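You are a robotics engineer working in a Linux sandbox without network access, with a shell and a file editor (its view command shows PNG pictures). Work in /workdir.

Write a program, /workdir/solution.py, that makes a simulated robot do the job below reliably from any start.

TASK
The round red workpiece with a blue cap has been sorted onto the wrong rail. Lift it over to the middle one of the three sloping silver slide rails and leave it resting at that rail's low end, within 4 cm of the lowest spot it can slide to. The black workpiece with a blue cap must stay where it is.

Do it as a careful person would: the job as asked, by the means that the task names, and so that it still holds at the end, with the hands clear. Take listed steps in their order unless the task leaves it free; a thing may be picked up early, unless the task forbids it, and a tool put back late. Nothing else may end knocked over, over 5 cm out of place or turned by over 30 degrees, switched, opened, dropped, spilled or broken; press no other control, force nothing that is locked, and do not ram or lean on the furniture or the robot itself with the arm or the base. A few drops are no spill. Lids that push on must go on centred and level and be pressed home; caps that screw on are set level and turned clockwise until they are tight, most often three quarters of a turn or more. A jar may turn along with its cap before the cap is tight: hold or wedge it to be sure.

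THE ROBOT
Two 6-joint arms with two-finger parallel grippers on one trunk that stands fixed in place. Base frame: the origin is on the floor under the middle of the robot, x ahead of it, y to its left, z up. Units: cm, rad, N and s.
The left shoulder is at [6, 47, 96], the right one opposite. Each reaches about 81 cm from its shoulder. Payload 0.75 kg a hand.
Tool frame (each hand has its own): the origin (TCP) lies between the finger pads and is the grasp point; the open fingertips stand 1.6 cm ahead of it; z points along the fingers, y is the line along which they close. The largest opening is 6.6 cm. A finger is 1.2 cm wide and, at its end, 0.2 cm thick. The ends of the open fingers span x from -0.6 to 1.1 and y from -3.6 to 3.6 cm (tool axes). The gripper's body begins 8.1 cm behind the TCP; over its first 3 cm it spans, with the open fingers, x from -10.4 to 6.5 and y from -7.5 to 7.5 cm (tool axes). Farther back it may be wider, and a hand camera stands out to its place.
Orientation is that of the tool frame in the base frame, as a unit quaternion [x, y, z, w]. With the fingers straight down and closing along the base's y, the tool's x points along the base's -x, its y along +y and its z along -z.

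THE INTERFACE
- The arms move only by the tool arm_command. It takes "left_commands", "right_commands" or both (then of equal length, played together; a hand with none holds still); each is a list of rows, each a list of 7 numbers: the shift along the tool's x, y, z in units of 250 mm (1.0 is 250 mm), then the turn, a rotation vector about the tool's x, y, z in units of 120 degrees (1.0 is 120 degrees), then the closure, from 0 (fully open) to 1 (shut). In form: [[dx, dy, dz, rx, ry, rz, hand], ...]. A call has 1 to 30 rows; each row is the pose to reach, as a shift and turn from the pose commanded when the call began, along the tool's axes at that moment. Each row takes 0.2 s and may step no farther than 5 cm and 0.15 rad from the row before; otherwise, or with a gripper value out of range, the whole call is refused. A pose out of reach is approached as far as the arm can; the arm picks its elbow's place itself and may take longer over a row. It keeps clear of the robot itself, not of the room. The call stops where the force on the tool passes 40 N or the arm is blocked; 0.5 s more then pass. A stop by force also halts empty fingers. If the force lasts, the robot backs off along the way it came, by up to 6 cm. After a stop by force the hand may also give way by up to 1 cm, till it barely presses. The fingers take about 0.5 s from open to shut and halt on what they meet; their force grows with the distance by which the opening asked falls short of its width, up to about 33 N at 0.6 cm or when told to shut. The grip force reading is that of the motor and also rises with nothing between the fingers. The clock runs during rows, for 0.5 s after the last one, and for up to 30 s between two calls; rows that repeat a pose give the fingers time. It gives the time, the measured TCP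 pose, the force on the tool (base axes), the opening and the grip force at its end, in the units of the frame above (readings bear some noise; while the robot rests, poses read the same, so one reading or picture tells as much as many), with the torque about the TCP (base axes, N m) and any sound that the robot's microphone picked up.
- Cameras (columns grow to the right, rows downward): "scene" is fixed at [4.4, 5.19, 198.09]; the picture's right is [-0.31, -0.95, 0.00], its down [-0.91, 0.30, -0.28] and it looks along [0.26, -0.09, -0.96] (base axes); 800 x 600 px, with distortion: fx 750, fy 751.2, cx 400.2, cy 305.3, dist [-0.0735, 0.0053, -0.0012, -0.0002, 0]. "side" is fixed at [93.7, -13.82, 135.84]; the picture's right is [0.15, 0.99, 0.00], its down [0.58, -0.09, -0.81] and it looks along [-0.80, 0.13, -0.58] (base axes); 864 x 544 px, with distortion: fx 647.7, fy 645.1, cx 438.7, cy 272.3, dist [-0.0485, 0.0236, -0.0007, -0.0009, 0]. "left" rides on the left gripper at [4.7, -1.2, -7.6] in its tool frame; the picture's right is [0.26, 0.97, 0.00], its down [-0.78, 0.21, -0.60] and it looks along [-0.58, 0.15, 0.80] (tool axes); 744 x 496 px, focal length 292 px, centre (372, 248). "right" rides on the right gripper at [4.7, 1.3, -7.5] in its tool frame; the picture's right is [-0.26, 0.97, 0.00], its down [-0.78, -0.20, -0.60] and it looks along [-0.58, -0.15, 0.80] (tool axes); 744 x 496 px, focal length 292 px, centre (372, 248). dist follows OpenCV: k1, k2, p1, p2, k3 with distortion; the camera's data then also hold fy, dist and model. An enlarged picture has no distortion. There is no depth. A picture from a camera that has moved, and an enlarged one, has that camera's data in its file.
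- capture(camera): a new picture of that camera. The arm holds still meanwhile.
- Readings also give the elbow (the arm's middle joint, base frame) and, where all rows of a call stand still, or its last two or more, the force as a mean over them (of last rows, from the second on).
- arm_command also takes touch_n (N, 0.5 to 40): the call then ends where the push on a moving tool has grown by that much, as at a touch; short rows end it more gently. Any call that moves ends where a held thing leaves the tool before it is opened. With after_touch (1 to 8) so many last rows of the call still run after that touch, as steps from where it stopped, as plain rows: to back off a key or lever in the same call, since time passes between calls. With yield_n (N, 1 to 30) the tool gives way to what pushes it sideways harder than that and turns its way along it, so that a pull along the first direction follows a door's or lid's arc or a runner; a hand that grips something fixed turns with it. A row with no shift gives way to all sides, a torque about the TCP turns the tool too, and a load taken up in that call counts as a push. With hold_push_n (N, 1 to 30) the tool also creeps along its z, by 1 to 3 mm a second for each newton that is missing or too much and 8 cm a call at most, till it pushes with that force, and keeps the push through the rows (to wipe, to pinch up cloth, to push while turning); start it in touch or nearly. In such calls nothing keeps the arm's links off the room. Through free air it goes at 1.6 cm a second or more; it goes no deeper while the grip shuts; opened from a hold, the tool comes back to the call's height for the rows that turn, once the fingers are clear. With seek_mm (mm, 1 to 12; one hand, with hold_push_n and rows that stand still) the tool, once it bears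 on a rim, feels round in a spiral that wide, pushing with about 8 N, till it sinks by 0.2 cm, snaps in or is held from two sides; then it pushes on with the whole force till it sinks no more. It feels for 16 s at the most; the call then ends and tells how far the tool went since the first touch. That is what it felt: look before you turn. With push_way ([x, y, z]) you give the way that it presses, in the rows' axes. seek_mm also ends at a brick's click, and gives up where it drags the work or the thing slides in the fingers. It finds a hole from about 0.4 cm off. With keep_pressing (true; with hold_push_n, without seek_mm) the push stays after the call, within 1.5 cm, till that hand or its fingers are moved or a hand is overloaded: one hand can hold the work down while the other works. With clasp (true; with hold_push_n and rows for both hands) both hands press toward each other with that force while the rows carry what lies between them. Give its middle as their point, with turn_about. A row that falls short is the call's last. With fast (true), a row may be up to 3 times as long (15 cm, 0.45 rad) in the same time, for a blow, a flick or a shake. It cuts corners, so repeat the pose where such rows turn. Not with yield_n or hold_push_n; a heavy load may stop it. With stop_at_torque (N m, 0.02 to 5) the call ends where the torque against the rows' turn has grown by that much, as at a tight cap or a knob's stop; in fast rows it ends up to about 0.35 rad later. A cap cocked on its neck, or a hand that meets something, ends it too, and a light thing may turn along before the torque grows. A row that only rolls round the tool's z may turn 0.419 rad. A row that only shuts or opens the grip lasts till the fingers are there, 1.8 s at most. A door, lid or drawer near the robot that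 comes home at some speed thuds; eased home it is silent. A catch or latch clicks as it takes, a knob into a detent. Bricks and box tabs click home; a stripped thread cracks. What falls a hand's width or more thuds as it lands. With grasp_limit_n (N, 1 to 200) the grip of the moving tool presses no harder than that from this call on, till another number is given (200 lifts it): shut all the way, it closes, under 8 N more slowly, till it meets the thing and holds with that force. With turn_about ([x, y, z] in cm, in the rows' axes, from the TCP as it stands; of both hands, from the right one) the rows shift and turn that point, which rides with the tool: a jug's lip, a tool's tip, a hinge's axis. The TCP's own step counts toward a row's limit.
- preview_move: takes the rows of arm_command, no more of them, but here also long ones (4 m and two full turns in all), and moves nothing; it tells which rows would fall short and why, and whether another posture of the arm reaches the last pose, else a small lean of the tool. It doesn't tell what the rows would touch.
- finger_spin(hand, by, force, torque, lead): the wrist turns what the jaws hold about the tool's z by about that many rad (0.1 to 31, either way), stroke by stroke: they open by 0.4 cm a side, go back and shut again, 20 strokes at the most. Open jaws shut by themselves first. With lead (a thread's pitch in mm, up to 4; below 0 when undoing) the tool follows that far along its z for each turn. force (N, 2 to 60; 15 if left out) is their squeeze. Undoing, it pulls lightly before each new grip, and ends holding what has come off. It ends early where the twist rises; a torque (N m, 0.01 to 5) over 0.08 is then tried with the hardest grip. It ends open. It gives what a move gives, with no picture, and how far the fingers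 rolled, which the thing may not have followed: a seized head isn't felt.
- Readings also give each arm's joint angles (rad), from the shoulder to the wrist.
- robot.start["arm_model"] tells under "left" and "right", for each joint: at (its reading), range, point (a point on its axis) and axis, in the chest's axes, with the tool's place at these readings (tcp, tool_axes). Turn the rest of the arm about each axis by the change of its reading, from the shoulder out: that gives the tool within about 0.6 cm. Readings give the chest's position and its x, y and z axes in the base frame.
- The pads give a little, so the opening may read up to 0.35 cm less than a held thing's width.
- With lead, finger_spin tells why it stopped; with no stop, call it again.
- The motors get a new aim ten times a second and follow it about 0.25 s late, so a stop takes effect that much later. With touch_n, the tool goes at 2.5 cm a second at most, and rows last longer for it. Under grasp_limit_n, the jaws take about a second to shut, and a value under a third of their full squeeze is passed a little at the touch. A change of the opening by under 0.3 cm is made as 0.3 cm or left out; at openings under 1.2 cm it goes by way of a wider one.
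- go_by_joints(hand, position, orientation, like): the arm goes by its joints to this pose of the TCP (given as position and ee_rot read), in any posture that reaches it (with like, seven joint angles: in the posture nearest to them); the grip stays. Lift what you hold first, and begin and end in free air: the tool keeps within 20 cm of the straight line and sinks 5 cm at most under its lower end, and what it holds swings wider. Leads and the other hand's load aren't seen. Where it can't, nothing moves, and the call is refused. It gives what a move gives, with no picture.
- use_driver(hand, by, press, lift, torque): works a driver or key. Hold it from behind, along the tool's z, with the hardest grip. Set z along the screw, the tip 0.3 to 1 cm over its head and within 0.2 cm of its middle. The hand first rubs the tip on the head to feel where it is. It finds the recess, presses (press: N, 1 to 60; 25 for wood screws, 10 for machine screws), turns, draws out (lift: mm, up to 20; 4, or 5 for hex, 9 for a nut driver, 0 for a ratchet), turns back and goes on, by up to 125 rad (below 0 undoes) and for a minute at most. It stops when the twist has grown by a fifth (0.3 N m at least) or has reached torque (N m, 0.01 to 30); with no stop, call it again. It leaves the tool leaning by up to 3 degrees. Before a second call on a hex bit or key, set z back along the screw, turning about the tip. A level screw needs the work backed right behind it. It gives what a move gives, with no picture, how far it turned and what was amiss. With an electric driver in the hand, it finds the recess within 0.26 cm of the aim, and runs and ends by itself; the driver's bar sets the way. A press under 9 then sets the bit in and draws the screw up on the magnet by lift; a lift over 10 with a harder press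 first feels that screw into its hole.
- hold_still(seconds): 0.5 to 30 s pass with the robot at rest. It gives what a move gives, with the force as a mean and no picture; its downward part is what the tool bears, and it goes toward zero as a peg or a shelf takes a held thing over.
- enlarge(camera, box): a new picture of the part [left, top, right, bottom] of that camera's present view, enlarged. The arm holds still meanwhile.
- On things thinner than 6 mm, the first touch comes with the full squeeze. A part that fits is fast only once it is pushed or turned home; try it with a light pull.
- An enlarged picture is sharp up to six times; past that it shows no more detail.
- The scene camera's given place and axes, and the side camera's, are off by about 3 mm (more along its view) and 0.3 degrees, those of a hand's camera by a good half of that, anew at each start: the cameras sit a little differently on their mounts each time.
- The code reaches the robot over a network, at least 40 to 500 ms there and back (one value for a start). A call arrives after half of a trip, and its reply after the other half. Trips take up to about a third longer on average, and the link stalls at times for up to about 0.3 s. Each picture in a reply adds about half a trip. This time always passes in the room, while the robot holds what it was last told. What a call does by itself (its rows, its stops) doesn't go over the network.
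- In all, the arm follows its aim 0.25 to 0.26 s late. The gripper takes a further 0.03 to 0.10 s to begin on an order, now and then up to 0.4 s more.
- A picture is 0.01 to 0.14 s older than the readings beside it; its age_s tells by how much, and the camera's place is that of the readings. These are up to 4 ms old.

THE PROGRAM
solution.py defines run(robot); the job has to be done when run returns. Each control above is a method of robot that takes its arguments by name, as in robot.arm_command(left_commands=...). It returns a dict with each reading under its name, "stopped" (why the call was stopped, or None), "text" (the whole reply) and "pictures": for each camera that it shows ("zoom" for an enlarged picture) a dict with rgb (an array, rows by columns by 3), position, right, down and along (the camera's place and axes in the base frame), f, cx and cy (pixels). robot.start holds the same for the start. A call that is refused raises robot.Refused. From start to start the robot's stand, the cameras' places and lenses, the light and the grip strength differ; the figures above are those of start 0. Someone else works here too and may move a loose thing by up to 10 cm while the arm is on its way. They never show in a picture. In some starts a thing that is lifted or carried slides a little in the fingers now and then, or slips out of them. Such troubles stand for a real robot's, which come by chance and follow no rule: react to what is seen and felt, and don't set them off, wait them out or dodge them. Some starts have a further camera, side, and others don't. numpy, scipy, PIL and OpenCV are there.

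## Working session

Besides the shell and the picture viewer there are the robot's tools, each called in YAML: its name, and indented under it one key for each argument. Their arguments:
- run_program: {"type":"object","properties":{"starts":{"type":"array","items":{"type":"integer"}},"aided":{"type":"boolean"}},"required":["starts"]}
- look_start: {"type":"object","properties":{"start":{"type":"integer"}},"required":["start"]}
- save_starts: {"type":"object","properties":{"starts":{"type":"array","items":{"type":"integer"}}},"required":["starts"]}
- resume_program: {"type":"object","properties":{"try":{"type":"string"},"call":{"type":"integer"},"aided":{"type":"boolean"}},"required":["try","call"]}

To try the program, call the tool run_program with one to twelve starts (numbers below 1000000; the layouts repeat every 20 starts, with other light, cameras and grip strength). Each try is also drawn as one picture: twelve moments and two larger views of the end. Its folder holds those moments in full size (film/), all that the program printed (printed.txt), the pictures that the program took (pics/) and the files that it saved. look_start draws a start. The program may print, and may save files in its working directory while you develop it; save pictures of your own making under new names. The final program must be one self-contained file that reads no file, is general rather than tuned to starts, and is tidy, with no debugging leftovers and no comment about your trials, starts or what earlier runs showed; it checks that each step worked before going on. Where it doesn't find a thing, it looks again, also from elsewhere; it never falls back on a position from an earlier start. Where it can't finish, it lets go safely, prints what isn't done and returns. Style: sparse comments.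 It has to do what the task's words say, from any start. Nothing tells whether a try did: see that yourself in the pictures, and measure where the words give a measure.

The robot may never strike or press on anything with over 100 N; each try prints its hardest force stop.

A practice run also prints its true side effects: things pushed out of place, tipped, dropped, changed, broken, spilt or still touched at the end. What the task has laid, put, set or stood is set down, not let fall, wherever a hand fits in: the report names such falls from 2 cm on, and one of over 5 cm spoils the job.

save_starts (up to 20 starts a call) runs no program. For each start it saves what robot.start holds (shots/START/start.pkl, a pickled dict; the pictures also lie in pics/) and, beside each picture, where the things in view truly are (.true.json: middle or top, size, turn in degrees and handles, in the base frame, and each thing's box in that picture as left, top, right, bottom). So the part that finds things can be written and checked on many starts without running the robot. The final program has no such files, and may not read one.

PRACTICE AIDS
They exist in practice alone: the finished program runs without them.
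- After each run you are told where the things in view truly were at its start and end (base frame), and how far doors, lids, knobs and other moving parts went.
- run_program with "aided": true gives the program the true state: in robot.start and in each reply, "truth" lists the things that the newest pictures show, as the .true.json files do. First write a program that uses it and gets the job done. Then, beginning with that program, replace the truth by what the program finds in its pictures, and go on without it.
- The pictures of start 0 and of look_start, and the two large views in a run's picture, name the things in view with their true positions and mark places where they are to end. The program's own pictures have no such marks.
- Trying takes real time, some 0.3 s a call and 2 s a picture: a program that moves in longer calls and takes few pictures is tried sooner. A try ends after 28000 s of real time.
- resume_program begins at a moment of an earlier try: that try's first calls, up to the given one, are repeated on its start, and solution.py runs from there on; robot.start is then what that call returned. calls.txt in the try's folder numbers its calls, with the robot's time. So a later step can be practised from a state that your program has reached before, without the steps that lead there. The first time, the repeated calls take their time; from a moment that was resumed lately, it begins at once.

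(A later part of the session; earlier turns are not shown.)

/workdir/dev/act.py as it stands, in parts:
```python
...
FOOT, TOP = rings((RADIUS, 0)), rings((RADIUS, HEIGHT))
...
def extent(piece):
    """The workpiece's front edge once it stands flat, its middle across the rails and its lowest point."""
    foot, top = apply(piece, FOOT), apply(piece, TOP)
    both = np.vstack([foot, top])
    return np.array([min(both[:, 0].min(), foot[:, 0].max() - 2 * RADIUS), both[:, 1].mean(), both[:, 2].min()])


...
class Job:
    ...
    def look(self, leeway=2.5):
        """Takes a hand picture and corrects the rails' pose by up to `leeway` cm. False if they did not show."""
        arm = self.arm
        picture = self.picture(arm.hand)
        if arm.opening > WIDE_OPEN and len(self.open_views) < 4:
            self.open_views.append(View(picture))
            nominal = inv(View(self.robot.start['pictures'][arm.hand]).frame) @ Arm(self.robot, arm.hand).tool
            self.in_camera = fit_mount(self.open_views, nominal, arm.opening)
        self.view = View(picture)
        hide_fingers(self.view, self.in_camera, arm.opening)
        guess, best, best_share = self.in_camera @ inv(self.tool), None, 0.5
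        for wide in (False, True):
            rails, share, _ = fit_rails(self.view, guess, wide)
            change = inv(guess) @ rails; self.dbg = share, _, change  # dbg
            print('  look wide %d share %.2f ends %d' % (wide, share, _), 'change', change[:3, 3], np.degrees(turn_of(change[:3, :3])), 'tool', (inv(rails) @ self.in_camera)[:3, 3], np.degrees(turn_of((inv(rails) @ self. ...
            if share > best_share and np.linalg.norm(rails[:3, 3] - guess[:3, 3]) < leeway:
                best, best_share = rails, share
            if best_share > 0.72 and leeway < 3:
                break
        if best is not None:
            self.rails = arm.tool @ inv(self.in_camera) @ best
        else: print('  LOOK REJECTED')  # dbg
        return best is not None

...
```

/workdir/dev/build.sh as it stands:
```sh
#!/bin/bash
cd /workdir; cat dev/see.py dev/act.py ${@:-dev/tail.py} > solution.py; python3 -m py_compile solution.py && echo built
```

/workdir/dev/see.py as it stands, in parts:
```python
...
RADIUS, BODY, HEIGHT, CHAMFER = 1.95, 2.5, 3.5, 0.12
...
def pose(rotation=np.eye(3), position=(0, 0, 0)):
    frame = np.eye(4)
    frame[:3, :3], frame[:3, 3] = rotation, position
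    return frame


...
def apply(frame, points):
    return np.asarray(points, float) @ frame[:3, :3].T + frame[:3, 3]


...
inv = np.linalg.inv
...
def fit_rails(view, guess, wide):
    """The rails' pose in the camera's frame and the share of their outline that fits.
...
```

```bash
cd /workdir; python3 - <<'E'
a=open('dev/act.py').read()
a=a.replace("""            rails, share, _ = fit_rails(self.view, guess, wide)
            change = inv(guess) @ rails; self.dbg = share, _, change  # dbg
            print('  look wide %d share %.2f ends %d' % (wide, share, _),""","""            rails, share, ends = fit_rails(self.view, guess, wide)
            if ends < 6:  # only the end plates tell the place along the rails
                rails = rails @ pose(position=[(inv(rails) @ guess)[0, 3], 0, 0])
            change = inv(guess) @ rails; self.dbg = share, ends, change  # dbg
            print('  look wide %d share %.2f ends %d' % (wide, share, ends),""")
a=a.replace('''    """The workpiece's front edge once it stands flat, its middle across the rails and its lowest point."""
    foot, top = apply(piece, FOOT), apply(piece, TOP)
    both = np.vstack([foot, top])
    return np.array([min(both[:, 0].min(), foot[:, 0].max() - 2 * RADIUS), both[:, 1].mean(), both[:, 2].min()])
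''','''    """The workpiece's front edge, with room to rock onto its foot, its middle across the rails and its lowest point."""
    foot, top = apply(piece, FOOT), apply(piece, TOP)
    x, y, z = np.vstack([foot, top]).T
    return np.array([min(x.min(), foot[:, 0].max() - 2 * RADIUS - piece[0, 2]), y.mean(), z.min()])
''')
open('dev/act.py','w').write(a)
E
dev/build.sh
```

```text
built
```

run_program:
  starts: [21,22,23,24,25,26,27,28,29,30,31,32]
  aided: true

```text
start 21: the program ran to its end; ended at 36 s after 33 calls; force stops 0; side effects: none; picture: runs/013_start21/film.png
truly, at the start (base frame, cm): capped workpiece middle [47.8, -0.6, 81.3], turned -90.0 degrees; second slide rail top [57.3, -8.2, 83.6], turned -90.0 degrees; sorter air pressure knob middle [44.9, -25.3, 95.1], turned to 1440.0 degrees (shut 0.0, open 2400.0); cap middle [47.2, -0.6, 82.8], turned -90.0 degrees; cap middle [50.0, 29.0, 81.3], turned -90.0 degrees; capped workpiece middle [50.0, 29.0, 79.7], turned -90.0 degrees; workpiece magazine pusher middle [60.5, 11.0, 82.2], slid to 0.0 (shut 0.0, open 8.0); cap feeder air pressure knob middle [45.0, -40.5, 93.6], turned to 1440.0 degrees (shut 0.0, open 2400.0); sorter air valve middle [49.3, -25.3, 83.6], turned to 90.0 degrees (shut 0.0, open 90.0); workpiece middle [67.7, 11.0, 94.7], turned 25.0 degrees; workpiece middle [67.7, 11.0, 92.2], turned 2.0 degrees; workpiece middle [67.7, 11.0, 89.7], turned -21.0 degrees; workpiece middle [67.7, 11.0, 87.2], turned -44.0 degrees; cap feeder air valve middle [49.4, -40.5, 82.1], turned to 90.0 degrees (shut 0.0, open 90.0); first belt pusher middle [75.9, -0.6, 90.4], slid to 0.0 (shut 0.0, open 6.2)
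truly, at the end (base frame, cm): capped workpiece middle [47.8, -8.3, 81.3], turned -90.0 degrees; second slide rail top [57.3, -8.2, 83.6], turned -90.0 degrees; cap middle [47.2, -8.3, 82.8], turned -90.0 degrees; sorter air pressure knob middle [44.9, -25.3, 95.1], turned to 1440.0 degrees (shut 0.0, open 2400.0); sorter air valve middle [49.3, -25.3, 83.6], turned to 90.0 degrees (shut 0.0, open 90.0); workpiece magazine pusher middle [60.5, 11.0, 82.2], slid to 0.0 (shut 0.0, open 8.0); workpiece middle [67.7, 11.0, 94.7], turned 25.0 degrees; workpiece middle [67.7, 11.0, 92.2], turned 2.0 degrees; workpiece middle [67.7, 11.0, 89.7], turned -21.0 degrees; workpiece middle [67.7, 11.0, 87.2], turned -44.0 degrees; cap middle [50.0, 29.0, 81.3], turned -90.0 degrees; cap feeder air pressure knob middle [45.0, -40.5, 93.6], turned to 1440.0 degrees (shut 0.0, open 2400.0); capped workpiece middle [50.0, 29.0, 79.7], turned -90.0 degrees; first belt pusher middle [75.9, -0.6, 90.4], slid to 0.0 (shut 0.0, open 6.2); second belt pusher middle [75.9, -8.2, 90.4], slid to 0.0 (shut 0.0, open 6.2); cap feeder air valve middle [49.4, -40.5, 82.1], turned to 90.0 degrees (shut 0.0, open 90.0)
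truly, parts that move: sorter air pressure knob turns from 0 (shut) to 2400 (open) degrees: 1440 at the start, 1440 to 1440 on the way, 1440 at the end; workpiece magazine pusher slides from 0 (shut) to 80 (open) mm: 0 at the start, 0 to 0 on the way, 0 at the end; cap feeder air pressure knob turns from 0 (shut) to 2400 (open) degrees: 1440 at the start, 1440 to 1440 on the way, 1440 at the end; sorter air valve turns from 0 (shut) to 90 (open) degrees: 90 at the start, 90 to 90 on the way, 90 at the end; cap feeder air valve turns from 0 (shut) to 90 (open) degrees: 90 at the start, 90 to 90 on the way, 90 at the end; first belt pusher slides from 0 (shut) to 62 (open) mm: 0 at the start, 0 to 0 on the way, 0 at the end; second belt pusher slides from 0 (shut) to 62 (open) mm: 0 at the start, 0 to 0 on the way, 0 at the end; third belt pusher slides from 0 (shut) to 62 (open) mm: 0 at the start, 0 to 0 on the way, 0 at the end
The red workpiece rests at the low end of the middle rail. {'grip ': 1, 'pick ': 4, 'carry ': 6}

start 22: the program ran to its end; ended at 41 s after 31 calls; force stops 0; side effects: none; picture: runs/013_start22/film.png
truly, at the start (base frame, cm): capped workpiece middle [42.8, -0.6, 81.3], turned -90.0 degrees; second slide rail top [52.3, -8.2, 83.6], turned -90.0 degrees; sorter air pressure knob middle [39.9, -25.3, 95.1], turned to 1440.0 degrees (shut 0.0, open 2400.0); cap feeder air pressure knob middle [40.0, -40.5, 93.6], turned to 1440.0 degrees (shut 0.0, open 2400.0); sorter air valve middle [44.3, -25.3, 83.6], turned to 90.0 degrees (shut 0.0, open 90.0); cap middle [42.2, -0.6, 82.8], turned -90.0 degrees; cap feeder air valve middle [44.4, -40.5, 82.1], turned to 90.0 degrees (shut 0.0, open 90.0); cap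 middle [45.0, 29.0, 81.3], turned -90.0 degrees; capped workpiece middle [45.0, 29.0, 79.7], turned -90.0 degrees; workpiece magazine pusher middle [55.5, 11.0, 82.2], slid to 0.0 (shut 0.0, open 8.0); workpiece middle [62.7, 11.0, 94.7], turned 25.0 degrees; workpiece middle [62.7, 11.0, 92.2], turned 2.0 degrees; workpiece middle [62.7, 11.0, 89.7], turned -21.0 degrees; cap magazine pusher middle [57.8, -41.3, 81.6], slid to 0.0 (shut 0.0, open 8.0); cap middle [57.8, -48.5, 88.1], turned -5.0 degrees; cap middle [57.8, -48.5, 86.8], turned -22.0 degrees
truly, at the end (base frame, cm): capped workpiece middle [42.8, -8.2, 81.3], turned -88.0 degrees; second slide rail top [52.3, -8.2, 83.6], turned -90.0 degrees; cap middle [42.2, -8.2, 82.8], turned -88.0 degrees; sorter air pressure knob middle [39.9, -25.3, 95.1], turned to 1440.0 degrees (shut 0.0, open 2400.0); sorter air valve middle [44.3, -25.3, 83.6], turned to 90.0 degrees (shut 0.0, open 90.0); workpiece magazine pusher middle [55.5, 11.0, 82.2], slid to 0.0 (shut 0.0, open 8.0); cap middle [45.0, 29.0, 81.3], turned -90.0 degrees; workpiece middle [62.7, 11.0, 94.7], turned 25.0 degrees; workpiece middle [62.7, 11.0, 92.2], turned 2.0 degrees; capped workpiece middle [45.0, 29.0, 79.7], turned -90.0 degrees; workpiece middle [62.7, 11.0, 89.7], turned -21.0 degrees; workpiece middle [62.7, 11.0, 87.2], turned -44.0 degrees; cap feeder air pressure knob middle [40.0, -40.5, 93.6], turned to 1440.0 degrees (shut 0.0, open 2400.0); first belt pusher middle [70.9, -0.6, 90.4], slid to 0.0 (shut 0.0, open 6.2); second belt pusher middle [70.9, -8.2, 90.4], slid to 0.0 (shut 0.0, open 6.2); cap feeder air valve middle [44.4, -40.5, 82.1], turned to 90.0 degrees (shut 0.0, open 90.0)
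truly, parts that move: sorter air pressure knob turns from 0 (shut) to 2400 (open) degrees: 1440 at the start, 1440 to 1440 on the way, 1440 at the end; cap feeder air pressure knob turns from 0 (shut) to 2400 (open) degrees: 1440 at the start, 1440 to 1440 on the way, 1440 at the end; sorter air valve turns from 0 (shut) to 90 (open) degrees: 90 at the start, 90 to 90 on the way, 90 at the end; cap feeder air valve turns from 0 (shut) to 90 (open) degrees: 90 at the start, 90 to 90 on the way, 90 at the end; workpiece magazine pusher slides from 0 (shut) to 80 (open) mm: 0 at the start, 0 to 0 on the way, 0 at the end; cap magazine pusher slides from 0 (shut) to 80 (open) mm: 0 at the start, 0 to 0 on the way, 0 at the end; third belt pusher slides from 0 (shut) to 62 (open) mm: 0 at the start, 0 to 0 on the way, 0 at the end; second belt pusher slides from 0 (shut) to 62 (open) mm: 0 at the start, 0 to 0 on the way, 0 at the end
The red workpiece rests at the low end of the middle rail. {'grip ': 1, 'pick ': 4, 'carry ': 5}

start 23: the program ran to its end; ended at 42 s after 34 calls; force stops 0; side effects: none; picture: runs/013_start23/film.png
truly, at the start (base frame, cm): capped workpiece middle [37.8, -0.6, 81.3], turned -90.0 degrees; second slide rail top [47.3, -8.2, 83.6], turned -90.0 degrees; sorter air pressure knob middle [34.9, -25.3, 95.1], turned to 1440.0 degrees (shut 0.0, open 2400.0); sorter air valve middle [39.3, -25.3, 83.6], turned to 90.0 degrees (shut 0.0, open 90.0); cap middle [37.2, -0.6, 82.8], turned -90.0 degrees; cap feeder air pressure knob middle [35.0, -40.5, 93.6], turned to 1440.0 degrees (shut 0.0, open 2400.0); workpiece middle [57.7, 11.0, 94.7], turned 25.0 degrees; workpiece middle [57.7, 11.0, 92.2], turned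 2.0 degrees; workpiece magazine pusher middle [50.5, 11.0, 82.2], slid to 0.0 (shut 0.0, open 8.0); workpiece middle [57.7, 11.0, 89.7], turned -21.0 degrees; workpiece middle [57.7, 11.0, 87.2], turned -44.0 degrees; cap feeder air valve middle [39.4, -40.5, 82.1], turned to 90.0 degrees (shut 0.0, open 90.0); third belt pusher middle [65.9, -15.9, 90.4], slid to 0.0 (shut 0.0, open 6.2); cap middle [40.0, 29.0, 81.3], turned -90.0 degrees; second belt pusher middle [65.9, -8.2, 90.4], slid to 0.0 (shut 0.0, open 6.2); workpiece middle [57.7, 11.0, 82.2], turned -90.0 degrees
truly, at the end (base frame, cm): capped workpiece middle [37.8, -8.2, 81.3], turned -91.0 degrees; second slide rail top [47.3, -8.2, 83.6], turned -90.0 degrees; cap middle [37.2, -8.2, 82.8], turned -91.0 degrees; sorter air pressure knob middle [34.9, -25.3, 95.1], turned to 1440.0 degrees (shut 0.0, open 2400.0); sorter air valve middle [39.3, -25.3, 83.6], turned to 90.0 degrees (shut 0.0, open 90.0); cap middle [40.0, 29.0, 81.3], turned -90.0 degrees; capped workpiece middle [40.0, 29.0, 79.7], turned -90.0 degrees; workpiece middle [57.7, 11.0, 94.7], turned 25.0 degrees; workpiece middle [57.7, 11.0, 92.2], turned 2.0 degrees; workpiece middle [57.7, 11.0, 89.7], turned -21.0 degrees; workpiece middle [57.7, 11.0, 87.2], turned -44.0 degrees; cap feeder air pressure knob middle [35.0, -40.5, 93.6], turned to 1440.0 degrees (shut 0.0, open 2400.0); workpiece middle [57.7, 11.0, 82.2], turned -90.0 degrees; first belt pusher middle [65.9, -0.6, 90.4], slid to 0.0 (shut 0.0, open 6.2); second belt pusher middle [65.9, -8.2, 90.4], slid to 0.0 (shut 0.0, open 6.2); cap feeder air valve middle [39.4, -40.5, 82.1], turned to 90.0 degrees (shut 0.0, open 90.0)
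truly, parts that move: sorter air pressure knob turns from 0 (shut) to 2400 (open) degrees: 1440 at the start, 1440 to 1440 on the way, 1440 at the end; sorter air valve turns from 0 (shut) to 90 (open) degrees: 90 at the start, 90 to 90 on the way, 90 at the end; cap feeder air pressure knob turns from 0 (shut) to 2400 (open) degrees: 1440 at the start, 1440 to 1440 on the way, 1440 at the end; workpiece magazine pusher slides from 0 (shut) to 80 (open) mm: 0 at the start, 0 to 0 on the way, 0 at the end; cap feeder air valve turns from 0 (shut) to 90 (open) degrees: 90 at the start, 90 to 90 on the way, 90 at the end; third belt pusher slides from 0 (shut) to 62 (open) mm: 0 at the start, 0 to 0 on the way, 0 at the end; second belt pusher slides from 0 (shut) to 62 (open) mm: 0 at the start, 0 to 0 on the way, 0 at the end; first belt pusher slides from 0 (shut) to 62 (open) mm: 0 at the start, 0 to 0 on the way, 0 at the end
The red workpiece rests at the low end of the middle rail. {'grip ': 1, 'pick ': 4, 'carry ': 6}

start 24: the program ran to its end; ended at 52 s after 35 calls; force stops 0; side effects: slide unit on the floor; fitted piston on the floor; slide unit/cap on the floor; slide unit was dropped, not set down; picture: runs/013_start24/film.png
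truly, at the start (base frame, cm): capped workpiece middle [47.8, -0.6, 81.3], turned -90.0 degrees; second slide rail top [57.3, -8.2, 83.6], turned -90.0 degrees; sorter air pressure knob middle [44.9, -25.3, 95.1], turned to 1440.0 degrees (shut 0.0, open 2400.0); cap feeder air pressure knob middle [45.0, -40.5, 93.6], turned to 1440.0 degrees (shut 0.0, open 2400.0); cap middle [47.2, -0.6, 82.8], turned -90.0 degrees; sorter air valve middle [49.3, -25.3, 83.6], turned to 90.0 degrees (shut 0.0, open 90.0); cap middle [50.0, 29.0, 81.3], turned -90.0 degrees; capped workpiece middle [50.0, 29.0, 79.7], turned -90.0 degrees; cap feeder air valve middle [49.4, -40.5, 82.1], turned to 90.0 degrees (shut 0.0, open 90.0); workpiece middle [67.7, 11.0, 94.7], turned 25.0 degrees; workpiece middle [67.7, 11.0, 92.2], turned 2.0 degrees; workpiece middle [67.7, 11.0, 89.7], turned -21.0 degrees; workpiece middle [67.7, 11.0, 87.2], turned -44.0 degrees
truly, at the end (base frame, cm): capped workpiece middle [26.6, -6.3, 1.2], turned -98.0 degrees; second slide rail top [57.3, -8.2, 83.6], turned -90.0 degrees; sorter air pressure knob middle [44.9, -25.3, 95.1], turned to 1440.0 degrees (shut 0.0, open 2400.0); cap middle [50.0, 29.0, 81.3], turned -90.0 degrees; workpiece middle [67.7, 11.0, 94.7], turned 25.0 degrees; capped workpiece middle [50.0, 29.0, 79.7], turned -90.0 degrees; workpiece middle [67.7, 11.0, 92.2], turned 2.0 degrees; workpiece middle [67.7, 11.0, 89.7], turned -21.0 degrees; workpiece middle [67.7, 11.0, 87.2], turned -44.0 degrees; sorter air valve middle [49.3, -25.3, 83.6], turned to 90.0 degrees (shut 0.0, open 90.0); workpiece middle [67.7, 11.0, 82.2], turned -90.0 degrees; first belt pusher middle [75.9, -0.6, 90.4], slid to 0.0 (shut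 0.0, open 6.2); second belt pusher middle [75.9, -8.2, 90.4], slid to 0.0 (shut 0.0, open 6.2)
truly, parts that move: sorter air pressure knob turns from 0 (shut) to 2400 (open) degrees: 1440 at the start, 1440 to 1440 on the way, 1440 at the end; cap feeder air pressure knob turns from 0 (shut) to 2400 (open) degrees: 1440 at the start, 1440 to 1440 on the way, 1440 at the end; sorter air valve turns from 0 (shut) to 90 (open) degrees: 90 at the start, 90 to 90 on the way, 90 at the end; cap feeder air valve turns from 0 (shut) to 90 (open) degrees: 90 at the start, 90 to 90 on the way, 90 at the end; second belt pusher slides from 0 (shut) to 62 (open) mm: 0 at the start, 0 to 0 on the way, 0 at the end; third belt pusher slides from 0 (shut) to 62 (open) mm: 0 at the start, 0 to 0 on the way, 0 at the end; first belt pusher slides from 0 (shut) to 62 (open) mm: 0 at the start, 0 to 0 on the way, 0 at the end; workpiece magazine pusher slides from 0 (shut) to 80 (open) mm: 0 at the start, 0 to 0 on the way, 0 at the end
Not done: the red workpiece was not found. {'STOP': 1, 'LOST': 1, 'grip ': 1, 'pick ': 4, 'carry ': 2}

start 25: the program ran to its end; ended at 40 s after 34 calls; force stops 0; side effects: none; picture: runs/013_start25/film.png
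truly, at the start (base frame, cm): capped workpiece middle [42.8, -0.6, 81.3], turned -90.0 degrees; second slide rail top [52.3, -8.2, 83.6], turned -90.0 degrees; sorter air pressure knob middle [39.9, -25.3, 95.1], turned to 1440.0 degrees (shut 0.0, open 2400.0); sorter air valve middle [44.3, -25.3, 83.6], turned to 90.0 degrees (shut 0.0, open 90.0); cap middle [42.2, -0.6, 82.8], turned -90.0 degrees; cap feeder air pressure knob middle [40.0, -40.5, 93.6], turned to 1440.0 degrees (shut 0.0, open 2400.0); cap feeder air valve middle [44.4, -40.5, 82.1], turned to 90.0 degrees (shut 0.0, open 90.0); third belt pusher middle [70.9, -15.9, 90.4], slid to 0.0 (shut 0.0, open 6.2); second belt pusher middle [70.9, -8.2, 90.4], slid to 0.0 (shut 0.0, open 6.2); workpiece magazine pusher middle [55.5, 11.0, 82.2], slid to 0.0 (shut 0.0, open 8.0); workpiece middle [62.7, 11.0, 94.7], turned 25.0 degrees; workpiece middle [62.7, 11.0, 92.2], turned 2.0 degrees; cap middle [45.0, 29.0, 81.3], turned -90.0 degrees; first belt pusher middle [70.9, -0.6, 90.4], slid to 0.0 (shut 0.0, open 6.2); workpiece middle [62.7, 11.0, 89.7], turned -21.0 degrees; capped workpiece middle [45.0, 29.0, 79.7], turned -90.0 degrees
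truly, at the end (base frame, cm): capped workpiece middle [42.8, -8.2, 81.3], turned -89.0 degrees; second slide rail top [52.3, -8.2, 83.6], turned -90.0 degrees; cap middle [42.2, -8.2, 82.8], turned -89.0 degrees; sorter air pressure knob middle [39.9, -25.3, 95.1], turned to 1440.0 degrees (shut 0.0, open 2400.0); sorter air valve middle [44.3, -25.3, 83.6], turned to 90.0 degrees (shut 0.0, open 90.0); workpiece magazine pusher middle [55.5, 11.0, 82.2], slid to 0.0 (shut 0.0, open 8.0); cap middle [45.0, 29.0, 81.3], turned -90.0 degrees; workpiece middle [62.7, 11.0, 94.7], turned 25.0 degrees; capped workpiece middle [45.0, 29.0, 79.7], turned -90.0 degrees; workpiece middle [62.7, 11.0, 92.2], turned 2.0 degrees; workpiece middle [62.7, 11.0, 89.7], turned -21.0 degrees; workpiece middle [62.7, 11.0, 87.2], turned -44.0 degrees; cap feeder air pressure knob middle [40.0, -40.5, 93.6], turned to 1440.0 degrees (shut 0.0, open 2400.0); first belt pusher middle [70.9, -0.6, 90.4], slid to 0.0 (shut 0.0, open 6.2); second belt pusher middle [70.9, -8.2, 90.4], slid to 0.0 (shut 0.0, open 6.2); cap feeder air valve middle [44.4, -40.5, 82.1], turned to 90.0 degrees (shut 0.0, open 90.0)
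truly, parts that move: sorter air pressure knob turns from 0 (shut) to 2400 (open) degrees: 1440 at the start, 1440 to 1440 on the way, 1440 at the end; sorter air valve turns from 0 (shut) to 90 (open) degrees: 90 at the start, 90 to 90 on the way, 90 at the end; cap feeder air pressure knob turns from 0 (shut) to 2400 (open) degrees: 1440 at the start, 1440 to 1440 on the way, 1440 at the end; cap feeder air valve turns from 0 (shut) to 90 (open) degrees: 90 at the start, 90 to 90 on the way, 90 at the end; third belt pusher slides from 0 (shut) to 62 (open) mm: 0 at the start, 0 to 0 on the way, 0 at the end; second belt pusher slides from 0 (shut) to 62 (open) mm: 0 at the start, 0 to 0 on the way, 0 at the end; workpiece magazine pusher slides from 0 (shut) to 80 (open) mm: 0 at the start, 0 to 0 on the way, 0 at the end; first belt pusher slides from 0 (shut) to 62 (open) mm: 0 at the start, 0 to 0 on the way, 0 at the end
The red workpiece rests at the low end of the middle rail. {'grip ': 1, 'pick ': 4, 'carry ': 6}

start 26: the program ran to its end; ended at 35 s after 33 calls; force stops 0; side effects: none; picture: runs/013_start26/film.png
truly, at the start (base frame, cm): capped workpiece middle [37.8, -0.6, 81.3], turned -90.0 degrees; second slide rail top [47.3, -8.2, 83.6], turned -90.0 degrees; sorter air pressure knob middle [34.9, -25.3, 95.1], turned to 1440.0 degrees (shut 0.0, open 2400.0); cap middle [37.2, -0.6, 82.8], turned -90.0 degrees; workpiece magazine pusher middle [50.5, 11.0, 82.2], slid to 0.0 (shut 0.0, open 8.0); cap middle [40.0, 29.0, 81.3], turned -90.0 degrees; workpiece middle [57.7, 11.0, 94.7], turned 25.0 degrees; workpiece middle [57.7, 11.0, 92.2], turned 2.0 degrees; capped workpiece middle [40.0, 29.0, 79.7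], turned -90.0 degrees; workpiece middle [57.7, 11.0, 89.7], turned -21.0 degrees; workpiece middle [57.7, 11.0, 87.2], turned -44.0 degrees; sorter air valve middle [39.3, -25.3, 83.6], turned to 90.0 degrees (shut 0.0, open 90.0); cap feeder air pressure knob middle [35.0, -40.5, 93.6], turned to 1440.0 degrees (shut 0.0, open 2400.0); first belt pusher middle [65.9, -0.6, 90.4], slid to 0.0 (shut 0.0, open 6.2); cap feeder air valve middle [39.4, -40.5, 82.1], turned to 90.0 degrees (shut 0.0, open 90.0); third belt pusher middle [65.9, -15.9, 90.4], slid to 0.0 (shut 0.0, open 6.2)
truly, at the end (base frame, cm): capped workpiece middle [37.8, -8.3, 81.3], turned -90.0 degrees; second slide rail top [47.3, -8.2, 83.6], turned -90.0 degrees; cap middle [37.2, -8.3, 82.8], turned -90.0 degrees; sorter air pressure knob middle [34.9, -25.3, 95.1], turned to 1440.0 degrees (shut 0.0, open 2400.0); sorter air valve middle [39.3, -25.3, 83.6], turned to 90.0 degrees (shut 0.0, open 90.0); cap middle [40.0, 29.0, 81.3], turned -90.0 degrees; capped workpiece middle [40.0, 29.0, 79.7], turned -90.0 degrees; workpiece middle [57.7, 11.0, 94.7], turned 25.0 degrees; workpiece middle [57.7, 11.0, 92.2], turned 2.0 degrees; workpiece middle [57.7, 11.0, 89.7], turned -21.0 degrees; workpiece middle [57.7, 11.0, 87.2], turned -44.0 degrees; cap feeder air pressure knob middle [35.0, -40.5, 93.6], turned to 1440.0 degrees (shut 0.0, open 2400.0); second belt pusher middle [65.9, -8.2, 90.4], slid to 0.0 (shut 0.0, open 6.2); first belt pusher middle [65.9, -0.6, 90.4], slid to 0.0 (shut 0.0, open 6.2); cap feeder air valve middle [39.4, -40.5, 82.1], turned to 90.0 degrees (shut 0.0, open 90.0); third belt pusher middle [65.9, -15.9, 90.4], slid to 0.0 (shut 0.0, open 6.2)
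truly, parts that move: sorter air pressure knob turns from 0 (shut) to 2400 (open) degrees: 1440 at the start, 1440 to 1440 on the way, 1440 at the end; workpiece magazine pusher slides from 0 (shut) to 80 (open) mm: 0 at the start, 0 to 0 on the way, 0 at the end; sorter air valve turns from 0 (shut) to 90 (open) degrees: 90 at the start, 90 to 90 on the way, 90 at the end; cap feeder air pressure knob turns from 0 (shut) to 2400 (open) degrees: 1440 at the start, 1440 to 1440 on the way, 1440 at the end; first belt pusher slides from 0 (shut) to 62 (open) mm: 0 at the start, 0 to 0 on the way, 0 at the end; cap feeder air valve turns from 0 (shut) to 90 (open) degrees: 90 at the start, 90 to 90 on the way, 90 at the end; third belt pusher slides from 0 (shut) to 62 (open) mm: 0 at the start, 0 to 0 on the way, 0 at the end; second belt pusher slides from 0 (shut) to 62 (open) mm: 0 at the start, 0 to 0 on the way, 0 at the end
The red workpiece rests at the low end of the middle rail. {'grip ': 1, 'pick ': 4, 'carry ': 6}

start 27: the program ran to its end; ended at 55 s after 50 calls; force stops 0; side effects: none; picture: runs/013_start27/film.png
truly, at the start (base frame, cm): capped workpiece middle [47.8, -0.6, 81.3], turned -90.0 degrees; second slide rail top [57.4, -8.2, 83.6], turned -90.0 degrees; sorter air pressure knob middle [44.9, -25.3, 95.1], turned to 1440.0 degrees (shut 0.0, open 2400.0); cap feeder air pressure knob middle [45.0, -40.5, 93.6], turned to 1440.0 degrees (shut 0.0, open 2400.0); sorter air valve middle [49.3, -25.3, 83.6], turned to 90.0 degrees (shut 0.0, open 90.0); cap middle [47.2, -0.6, 82.8], turned -90.0 degrees; cap feeder air valve middle [49.4, -40.5, 82.1], turned to 90.0 degrees (shut 0.0, open 90.0); cap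 middle [50.0, 29.0, 81.3], turned -90.0 degrees; capped workpiece middle [50.0, 29.0, 79.7], turned -90.0 degrees; workpiece middle [67.7, 11.0, 94.7], turned 25.0 degrees; workpiece middle [67.7, 11.0, 92.2], turned 2.0 degrees; workpiece middle [67.7, 11.0, 89.7], turned -21.0 degrees; workpiece middle [67.7, 11.0, 87.2], turned -44.0 degrees; cap magazine pusher middle [62.8, -41.3, 81.6], slid to 0.0 (shut 0.0, open 8.0); cap middle [62.8, -48.5, 88.1], turned -5.0 degrees; cap middle [62.8, -48.5, 86.8], turned -22.0 degrees
truly, at the end (base frame, cm): capped workpiece middle [47.8, -8.2, 81.3], turned -90.0 degrees; second slide rail top [57.4, -8.2, 83.6], turned -90.0 degrees; cap middle [47.2, -8.2, 82.8], turned -90.0 degrees; sorter air pressure knob middle [44.9, -25.3, 95.1], turned to 1440.0 degrees (shut 0.0, open 2400.0); sorter air valve middle [49.3, -25.3, 83.6], turned to 90.0 degrees (shut 0.0, open 90.0); workpiece middle [67.7, 11.0, 94.7], turned 25.0 degrees; workpiece middle [67.7, 11.0, 92.2], turned 2.0 degrees; workpiece middle [67.7, 11.0, 89.7], turned -21.0 degrees; cap feeder air pressure knob middle [45.0, -40.5, 93.6], turned to 1440.0 degrees (shut 0.0, open 2400.0); workpiece middle [67.7, 11.0, 87.2], turned -44.0 degrees; cap middle [50.0, 29.0, 81.3], turned -90.0 degrees; capped workpiece middle [50.0, 29.0, 79.7], turned -90.0 degrees; workpiece middle [67.7, 11.0, 82.2], turned -90.0 degrees; first belt pusher middle [75.9, -0.6, 90.4], slid to 0.0 (shut 0.0, open 6.2); second belt pusher middle [75.9, -8.2, 90.4], slid to 0.0 (shut 0.0, open 6.2); cap feeder air valve middle [49.4, -40.5, 82.1], turned to 90.0 degrees (shut 0.0, open 90.0)
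truly, parts that move: sorter air pressure knob turns from 0 (shut) to 2400 (open) degrees: 1440 at the start, 1440 to 1440 on the way, 1440 at the end; cap feeder air pressure knob turns from 0 (shut) to 2400 (open) degrees: 1440 at the start, 1440 to 1440 on the way, 1440 at the end; sorter air valve turns from 0 (shut) to 90 (open) degrees: 90 at the start, 90 to 90 on the way, 90 at the end; cap feeder air valve turns from 0 (shut) to 90 (open) degrees: 90 at the start, 90 to 90 on the way, 90 at the end; cap magazine pusher slides from 0 (shut) to 80 (open) mm: 0 at the start, 0 to 0 on the way, 0 at the end; third belt pusher slides from 0 (shut) to 62 (open) mm: 0 at the start, 0 to 0 on the way, 0 at the end; second belt pusher slides from 0 (shut) to 62 (open) mm: 0 at the start, 0 to 0 on the way, 0 at the end; main air valve turns from 0 (shut) to 90 (open) degrees: 90 at the start, 90 to 90 on the way, 90 at the end
The red workpiece rests at the low end of the middle rail. {'STOP': 1, 'LOST': 1, 'grip ': 2, 'pick ': 8, 'carry ': 7}

start 28: the program ran to its end; ended at 44 s after 34 calls; force stops 0; side effects: none; picture: runs/013_start28/film.png
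truly, at the start (base frame, cm): capped workpiece middle [42.8, -0.6, 81.3], turned -90.0 degrees; second slide rail top [52.3, -8.2, 83.6], turned -90.0 degrees; sorter air pressure knob middle [39.9, -25.3, 95.1], turned to 1440.0 degrees (shut 0.0, open 2400.0); cap middle [42.2, -0.6, 82.8], turned -90.0 degrees; sorter air valve middle [44.3, -25.3, 83.6], turned to 90.0 degrees (shut 0.0, open 90.0); cap feeder air pressure knob middle [40.0, -40.5, 93.6], turned to 1440.0 degrees (shut 0.0, open 2400.0); cap middle [45.0, 29.0, 81.3], turned -90.0 degrees; workpiece magazine pusher middle [55.5, 11.0, 82.2], slid to 0.0 (shut 0.0, open 8.0); capped workpiece middle [45.0, 29.0, 79.7], turned -90.0 degrees; workpiece middle [62.7, 11.0, 94.7], turned 25.0 degrees; workpiece middle [62.7, 11.0, 92.2], turned 2.0 degrees; workpiece middle [62.7, 11.0, 89.7], turned -21.0 degrees; workpiece middle [62.7, 11.0, 87.2], turned -44.0 degrees; cap feeder air valve middle [44.4, -40.5, 82.1], turned to 90.0 degrees (shut 0.0, open 90.0); first belt pusher middle [70.9, -0.6, 90.4], slid to 0.0 (shut 0.0, open 6.2); third belt pusher middle [70.9, -15.9, 90.4], slid to 0.0 (shut 0.0, open 6.2)
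truly, at the end (base frame, cm): capped workpiece middle [42.8, -8.3, 81.3], turned -90.0 degrees; second slide rail top [52.3, -8.2, 83.6], turned -90.0 degrees; cap middle [42.2, -8.3, 82.8], turned -90.0 degrees; sorter air pressure knob middle [39.9, -25.3, 95.1], turned to 1440.0 degrees (shut 0.0, open 2400.0); sorter air valve middle [44.3, -25.3, 83.6], turned to 90.0 degrees (shut 0.0, open 90.0); workpiece magazine pusher middle [55.5, 11.0, 82.2], slid to 0.0 (shut 0.0, open 8.0); workpiece middle [62.7, 11.0, 94.7], turned 25.0 degrees; workpiece middle [62.7, 11.0, 92.2], turned 2.0 degrees; workpiece middle [62.7, 11.0, 89.7], turned -21.0 degrees; cap middle [45.0, 29.0, 81.3], turned -90.0 degrees; workpiece middle [62.7, 11.0, 87.2], turned -44.0 degrees; capped workpiece middle [45.0, 29.0, 79.7], turned -90.0 degrees; cap feeder air pressure knob middle [40.0, -40.5, 93.6], turned to 1440.0 degrees (shut 0.0, open 2400.0); first belt pusher middle [70.9, -0.6, 90.4], slid to 0.0 (shut 0.0, open 6.2); second belt pusher middle [70.9, -8.2, 90.4], slid to 0.0 (shut 0.0, open 6.2); third belt pusher middle [70.9, -15.9, 90.4], slid to 0.0 (shut 0.0, open 6.2)
truly, parts that move: sorter air pressure knob turns from 0 (shut) to 2400 (open) degrees: 1440 at the start, 1440 to 1440 on the way, 1440 at the end; sorter air valve turns from 0 (shut) to 90 (open) degrees: 90 at the start, 90 to 90 on the way, 90 at the end; cap feeder air pressure knob turns from 0 (shut) to 2400 (open) degrees: 1440 at the start, 1440 to 1440 on the way, 1440 at the end; workpiece magazine pusher slides from 0 (shut) to 80 (open) mm: 0 at the start, 0 to 0 on the way, 0 at the end; cap feeder air valve turns from 0 (shut) to 90 (open) degrees: 90 at the start, 90 to 90 on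 the way, 90 at the end; first belt pusher slides from 0 (shut) to 62 (open) mm: 0 at the start, 0 to 0 on the way, 0 at the end; third belt pusher slides from 0 (shut) to 62 (open) mm: 0 at the start, 0 to 0 on the way, 0 at the end; second belt pusher slides from 0 (shut) to 62 (open) mm: 0 at the start, 0 to 0 on the way, 0 at the end
The red workpiece rests at the low end of the middle rail. {'grip ': 1, 'pick ': 4, 'carry ': 6}

start 29: the program ran to its end; ended at 53 s after 34 calls; force stops 0; side effects: none; picture: runs/013_start29/film.png
truly, at the start (base frame, cm): capped workpiece middle [37.8, -0.6, 81.3], turned -90.0 degrees; second slide rail top [47.3, -8.2, 83.6], turned -90.0 degrees; sorter air pressure knob middle [34.9, -25.3, 95.1], turned to 1440.0 degrees (shut 0.0, open 2400.0); sorter air valve middle [39.3, -25.3, 83.6], turned to 90.0 degrees (shut 0.0, open 90.0); cap feeder air pressure knob middle [35.0, -40.5, 93.6], turned to 1440.0 degrees (shut 0.0, open 2400.0); cap middle [37.2, -0.6, 82.8], turned -90.0 degrees; workpiece middle [57.7, 11.0, 94.7], turned 25.0 degrees; workpiece middle [57.7, 11.0, 92.2], turned 2.0 degrees; workpiece middle [57.7, 11.0, 89.7], turned -21.0 degrees; cap feeder air valve middle [39.4, -40.5, 82.1], turned to 90.0 degrees (shut 0.0, open 90.0); workpiece middle [57.7, 11.0, 87.2], turned -44.0 degrees; cap middle [40.0, 29.0, 81.3], turned -90.0 degrees; capped workpiece middle [40.0, 29.0, 79.7], turned -90.0 degrees; cap magazine pusher middle [52.8, -41.3, 81.6], slid to 0.0 (shut 0.0, open 8.0); cap middle [52.8, -48.5, 88.1], turned -5.0 degrees; third belt pusher middle [65.9, -15.9, 90.4], slid to 0.0 (shut 0.0, open 6.2)
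truly, at the end (base frame, cm): capped workpiece middle [37.8, -8.3, 81.3], turned -91.0 degrees; second slide rail top [47.3, -8.2, 83.6], turned -90.0 degrees; cap middle [37.2, -8.3, 82.8], turned -91.0 degrees; sorter air pressure knob middle [34.9, -25.3, 95.1], turned to 1440.0 degrees (shut 0.0, open 2400.0); sorter air valve middle [39.3, -25.3, 83.6], turned to 90.0 degrees (shut 0.0, open 90.0); cap middle [40.0, 29.0, 81.3], turned -90.0 degrees; workpiece middle [57.7, 11.0, 94.7], turned 25.0 degrees; capped workpiece middle [40.0, 29.0, 79.7], turned -90.0 degrees; workpiece middle [57.7, 11.0, 92.2], turned 2.0 degrees; workpiece middle [57.7, 11.0, 89.7], turned -21.0 degrees; workpiece middle [57.7, 11.0, 87.2], turned -44.0 degrees; cap feeder air pressure knob middle [35.0, -40.5, 93.6], turned to 1440.0 degrees (shut 0.0, open 2400.0); first belt pusher middle [65.9, -0.6, 90.4], slid to 0.0 (shut 0.0, open 6.2); second belt pusher middle [65.9, -8.2, 90.4], slid to 0.0 (shut 0.0, open 6.2); third belt pusher middle [65.9, -15.9, 90.4], slid to 0.0 (shut 0.0, open 6.2); cap feeder air valve middle [39.4, -40.5, 82.1], turned to 90.0 degrees (shut 0.0, open 90.0)
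truly, parts that move: sorter air pressure knob turns from 0 (shut) to 2400 (open) degrees: 1440 at the start, 1440 to 1440 on the way, 1440 at the end; sorter air valve turns from 0 (shut) to 90 (open) degrees: 90 at the start, 90 to 90 on the way, 90 at the end; cap feeder air pressure knob turns from 0 (shut) to 2400 (open) degrees: 1440 at the start, 1440 to 1440 on the way, 1440 at the end; cap feeder air valve turns from 0 (shut) to 90 (open) degrees: 90 at the start, 90 to 90 on the way, 90 at the end; cap magazine pusher slides from 0 (shut) to 80 (open) mm: 0 at the start, 0 to 0 on the way, 0 at the end; third belt pusher slides from 0 (shut) to 62 (open) mm: 0 at the start, 0 to 0 on the way, 0 at the end; second belt pusher slides from 0 (shut) to 62 (open) mm: 0 at the start, 0 to 0 on the way, 0 at the end; first belt pusher slides from 0 (shut) to 62 (open) mm: 0 at the start, 0 to 0 on the way, 0 at the end
The red workpiece rests at the low end of the middle rail. {'grip ': 1, 'pick ': 4, 'carry ': 6}

start 30: the program ran to its end; ended at 38 s after 36 calls; force stops 0; side effects: none; picture: runs/013_start30/film.png
truly, at the start (base frame, cm): capped workpiece middle [47.8, -0.6, 81.3], turned -90.0 degrees; second slide rail top [57.3, -8.2, 83.6], turned -90.0 degrees; sorter air pressure knob middle [44.9, -25.3, 95.1], turned to 1440.0 degrees (shut 0.0, open 2400.0); cap feeder air pressure knob middle [45.0, -40.5, 93.6], turned to 1440.0 degrees (shut 0.0, open 2400.0); sorter air valve middle [49.3, -25.3, 83.6], turned to 90.0 degrees (shut 0.0, open 90.0); cap middle [47.2, -0.6, 82.8], turned -90.0 degrees; cap feeder air valve middle [49.4, -40.5, 82.1], turned to 90.0 degrees (shut 0.0, open 90.0); cap middle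 [50.0, 29.0, 81.3], turned -90.0 degrees; capped workpiece middle [50.0, 29.0, 79.7], turned -90.0 degrees; workpiece magazine pusher middle [60.5, 11.0, 82.2], slid to 0.0 (shut 0.0, open 8.0); workpiece middle [67.7, 11.0, 94.7], turned 25.0 degrees; workpiece middle [67.7, 11.0, 92.2], turned 2.0 degrees; workpiece middle [67.7, 11.0, 89.7], turned -21.0 degrees; cap magazine pusher middle [62.8, -41.3, 81.6], slid to 0.0 (shut 0.0, open 8.0); workpiece middle [67.7, 11.0, 87.2], turned -44.0 degrees; cap middle [62.8, -48.5, 88.1], turned -5.0 degrees
truly, at the end (base frame, cm): capped workpiece middle [47.8, -8.3, 81.3], turned -89.0 degrees; second slide rail top [57.3, -8.2, 83.6], turned -90.0 degrees; cap middle [47.2, -8.3, 82.8], turned -89.0 degrees; sorter air pressure knob middle [44.9, -25.3, 95.1], turned to 1440.0 degrees (shut 0.0, open 2400.0); sorter air valve middle [49.3, -25.3, 83.6], turned to 90.0 degrees (shut 0.0, open 90.0); workpiece magazine pusher middle [60.5, 11.0, 82.2], slid to 0.0 (shut 0.0, open 8.0); workpiece middle [67.7, 11.0, 94.7], turned 25.0 degrees; workpiece middle [67.7, 11.0, 92.2], turned 2.0 degrees; workpiece middle [67.7, 11.0, 89.7], turned -21.0 degrees; workpiece middle [67.7, 11.0, 87.2], turned -44.0 degrees; cap middle [50.0, 29.0, 81.3], turned -90.0 degrees; cap feeder air pressure knob middle [45.0, -40.5, 93.6], turned to 1440.0 degrees (shut 0.0, open 2400.0); capped workpiece middle [50.0, 29.0, 79.7], turned -90.0 degrees; first belt pusher middle [75.9, -0.6, 90.4], slid to 0.0 (shut 0.0, open 6.2); second belt pusher middle [75.9, -8.2, 90.4], slid to 0.0 (shut 0.0, open 6.2); cap feeder air valve middle [49.4, -40.5, 82.1], turned to 90.0 degrees (shut 0.0, open 90.0)
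truly, parts that move: sorter air pressure knob turns from 0 (shut) to 2400 (open) degrees: 1440 at the start, 1440 to 1440 on the way, 1440 at the end; cap feeder air pressure knob turns from 0 (shut) to 2400 (open) degrees: 1440 at the start, 1440 to 1440 on the way, 1440 at the end; sorter air valve turns from 0 (shut) to 90 (open) degrees: 90 at the start, 90 to 90 on the way, 90 at the end; cap feeder air valve turns from 0 (shut) to 90 (open) degrees: 90 at the start, 90 to 90 on the way, 90 at the end; workpiece magazine pusher slides from 0 (shut) to 80 (open) mm: 0 at the start, 0 to 0 on the way, 0 at the end; cap magazine pusher slides from 0 (shut) to 80 (open) mm: 0 at the start, 0 to 0 on the way, 0 at the end; third belt pusher slides from 0 (shut) to 62 (open) mm: 0 at the start, 0 to 0 on the way, 0 at the end; second belt pusher slides from 0 (shut) to 62 (open) mm: 0 at the start, 0 to 0 on the way, 0 at the end
The red workpiece rests at the low end of the middle rail. {'grip ': 1, 'pick ': 4, 'carry ': 7}

start 31: the program ran to its end; ended at 42 s after 34 calls; force stops 0; side effects: none; picture: runs/013_start31/film.png
truly, at the start (base frame, cm): capped workpiece middle [42.8, -0.6, 81.3], turned -90.0 degrees; second slide rail top [52.3, -8.2, 83.6], turned -90.0 degrees; sorter air pressure knob middle [39.9, -25.3, 95.1], turned to 1440.0 degrees (shut 0.0, open 2400.0); sorter air valve middle [44.3, -25.3, 83.6], turned to 90.0 degrees (shut 0.0, open 90.0); cap middle [42.2, -0.6, 82.8], turned -90.0 degrees; cap feeder air pressure knob middle [40.0, -40.5, 93.6], turned to 1440.0 degrees (shut 0.0, open 2400.0); cap middle [45.0, 29.0, 81.3], turned -90.0 degrees; workpiece magazine pusher middle [55.5, 11.0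, 82.2], slid to 0.0 (shut 0.0, open 8.0); workpiece middle [62.7, 11.0, 94.7], turned 25.0 degrees; workpiece middle [62.7, 11.0, 92.2], turned 2.0 degrees; capped workpiece middle [45.0, 29.0, 79.7], turned -90.0 degrees; workpiece middle [62.7, 11.0, 89.7], turned -21.0 degrees; workpiece middle [62.7, 11.0, 87.2], turned -44.0 degrees; cap feeder air valve middle [44.4, -40.5, 82.1], turned to 90.0 degrees (shut 0.0, open 90.0); workpiece middle [62.7, 11.0, 82.2], turned -90.0 degrees; third belt pusher middle [70.9, -15.9, 90.4], slid to 0.0 (shut 0.0, open 6.2)
truly, at the end (base frame, cm): capped workpiece middle [42.8, -8.1, 81.3], turned -89.0 degrees; second slide rail top [52.3, -8.2, 83.6], turned -90.0 degrees; cap middle [42.2, -8.1, 82.8], turned -89.0 degrees; sorter air pressure knob middle [39.9, -25.3, 95.1], turned to 1440.0 degrees (shut 0.0, open 2400.0); sorter air valve middle [44.3, -25.3, 83.6], turned to 90.0 degrees (shut 0.0, open 90.0); workpiece magazine pusher middle [55.5, 11.0, 82.2], slid to 0.0 (shut 0.0, open 8.0); cap middle [45.0, 29.0, 81.3], turned -90.0 degrees; workpiece middle [62.7, 11.0, 94.7], turned 25.0 degrees; capped workpiece middle [45.0, 29.0, 79.7], turned -90.0 degrees; workpiece middle [62.7, 11.0, 92.2], turned 2.0 degrees; workpiece middle [62.7, 11.0, 89.7], turned -21.0 degrees; cap feeder air pressure knob middle [40.0, -40.5, 93.6], turned to 1440.0 degrees (shut 0.0, open 2400.0); workpiece middle [62.7, 11.0, 87.2], turned -44.0 degrees; workpiece middle [62.7, 11.0, 82.2], turned -90.0 degrees; first belt pusher middle [70.9, -0.6, 90.4], slid to 0.0 (shut 0.0, open 6.2); second belt pusher middle [70.9, -8.2, 90.4], slid to 0.0 (shut 0.0, open 6.2)
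truly, parts that move: sorter air pressure knob turns from 0 (shut) to 2400 (open) degrees: 1440 at the start, 1440 to 1440 on the way, 1440 at the end; sorter air valve turns from 0 (shut) to 90 (open) degrees: 90 at the start, 90 to 90 on the way, 90 at the end; cap feeder air pressure knob turns from 0 (shut) to 2400 (open) degrees: 1440 at the start, 1440 to 1440 on the way, 1440 at the end; workpiece magazine pusher slides from 0 (shut) to 80 (open) mm: 0 at the start, 0 to 0 on the way, 0 at the end; cap feeder air valve turns from 0 (shut) to 90 (open) degrees: 90 at the start, 90 to 90 on the way, 90 at the end; third belt pusher slides from 0 (shut) to 62 (open) mm: 0 at the start, 0 to 0 on the way, 0 at the end; second belt pusher slides from 0 (shut) to 62 (open) mm: 0 at the start, 0 to 0 on the way, 0 at the end; first belt pusher slides from 0 (shut) to 62 (open) mm: 0 at the start, 0 to 0 on the way, 0 at the end
The red workpiece rests at the low end of the middle rail. {'grip ': 1, 'pick ': 4, 'carry ': 6}

start 32: the program ran to its end; ended at 38 s after 33 calls; force stops 0; side effects: none; picture: runs/013_start32/film.png
truly, at the start (base frame, cm): capped workpiece middle [37.8, -0.6, 81.3], turned -90.0 degrees; second slide rail top [47.3, -8.2, 83.6], turned -90.0 degrees; sorter air pressure knob middle [34.9, -25.3, 95.1], turned to 1440.0 degrees (shut 0.0, open 2400.0); sorter air valve middle [39.3, -25.3, 83.6], turned to 90.0 degrees (shut 0.0, open 90.0); cap feeder air pressure knob middle [35.0, -40.5, 93.6], turned to 1440.0 degrees (shut 0.0, open 2400.0); cap middle [37.2, -0.6, 82.8], turned -90.0 degrees; workpiece middle [57.7, 11.0, 94.7], turned 25.0 degrees; workpiece middle [57.7, 11.0, 92.2], turned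 2.0 degrees; cap middle [40.0, 29.0, 81.3], turned -90.0 degrees; cap feeder air valve middle [39.4, -40.5, 82.1], turned to 90.0 degrees (shut 0.0, open 90.0); workpiece middle [57.7, 11.0, 89.7], turned -21.0 degrees; capped workpiece middle [40.0, 29.0, 79.7], turned -90.0 degrees; workpiece middle [57.7, 11.0, 87.2], turned -44.0 degrees; third belt pusher middle [65.9, -15.9, 90.4], slid to 0.0 (shut 0.0, open 6.2); second belt pusher middle [65.9, -8.2, 90.4], slid to 0.0 (shut 0.0, open 6.2); first belt pusher middle [65.9, -0.6, 90.4], slid to 0.0 (shut 0.0, open 6.2)
truly, at the end (base frame, cm): capped workpiece middle [37.8, -8.2, 81.3], turned -88.0 degrees; second slide rail top [47.3, -8.2, 83.6], turned -90.0 degrees; cap middle [37.2, -8.2, 82.8], turned -88.0 degrees; sorter air pressure knob middle [34.9, -25.3, 95.1], turned to 1440.0 degrees (shut 0.0, open 2400.0); sorter air valve middle [39.3, -25.3, 83.6], turned to 90.0 degrees (shut 0.0, open 90.0); cap middle [40.0, 29.0, 81.3], turned -90.0 degrees; capped workpiece middle [40.0, 29.0, 79.7], turned -90.0 degrees; workpiece middle [57.7, 11.0, 94.7], turned 25.0 degrees; workpiece middle [57.7, 11.0, 92.2], turned 2.0 degrees; workpiece middle [57.7, 11.0, 89.7], turned -21.0 degrees; cap feeder air pressure knob middle [35.0, -40.5, 93.6], turned to 1440.0 degrees (shut 0.0, open 2400.0); workpiece middle [57.7, 11.0, 87.2], turned -44.0 degrees; second belt pusher middle [65.9, -8.2, 90.4], slid to 0.0 (shut 0.0, open 6.2); first belt pusher middle [65.9, -0.6, 90.4], slid to 0.0 (shut 0.0, open 6.2); cap feeder air valve middle [39.4, -40.5, 82.1], turned to 90.0 degrees (shut 0.0, open 90.0); third belt pusher middle [65.9, -15.9, 90.4], slid to 0.0 (shut 0.0, open 6.2)
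truly, parts that move: sorter air pressure knob turns from 0 (shut) to 2400 (open) degrees: 1440 at the start, 1440 to 1440 on the way, 1440 at the end; sorter air valve turns from 0 (shut) to 90 (open) degrees: 90 at the start, 90 to 90 on the way, 90 at the end; cap feeder air pressure knob turns from 0 (shut) to 2400 (open) degrees: 1440 at the start, 1440 to 1440 on the way, 1440 at the end; cap feeder air valve turns from 0 (shut) to 90 (open) degrees: 90 at the start, 90 to 90 on the way, 90 at the end; third belt pusher slides from 0 (shut) to 62 (open) mm: 0 at the start, 0 to 0 on the way, 0 at the end; second belt pusher slides from 0 (shut) to 62 (open) mm: 0 at the start, 0 to 0 on the way, 0 at the end; first belt pusher slides from 0 (shut) to 62 (open) mm: 0 at the start, 0 to 0 on the way, 0 at the end; workpiece magazine pusher slides from 0 (shut) to 80 (open) mm: 0 at the start, 0 to 0 on the way, 0 at the end
The red workpiece rests at the low end of the middle rail. {'grip ': 1, 'pick ': 4, 'carry ': 6}
```

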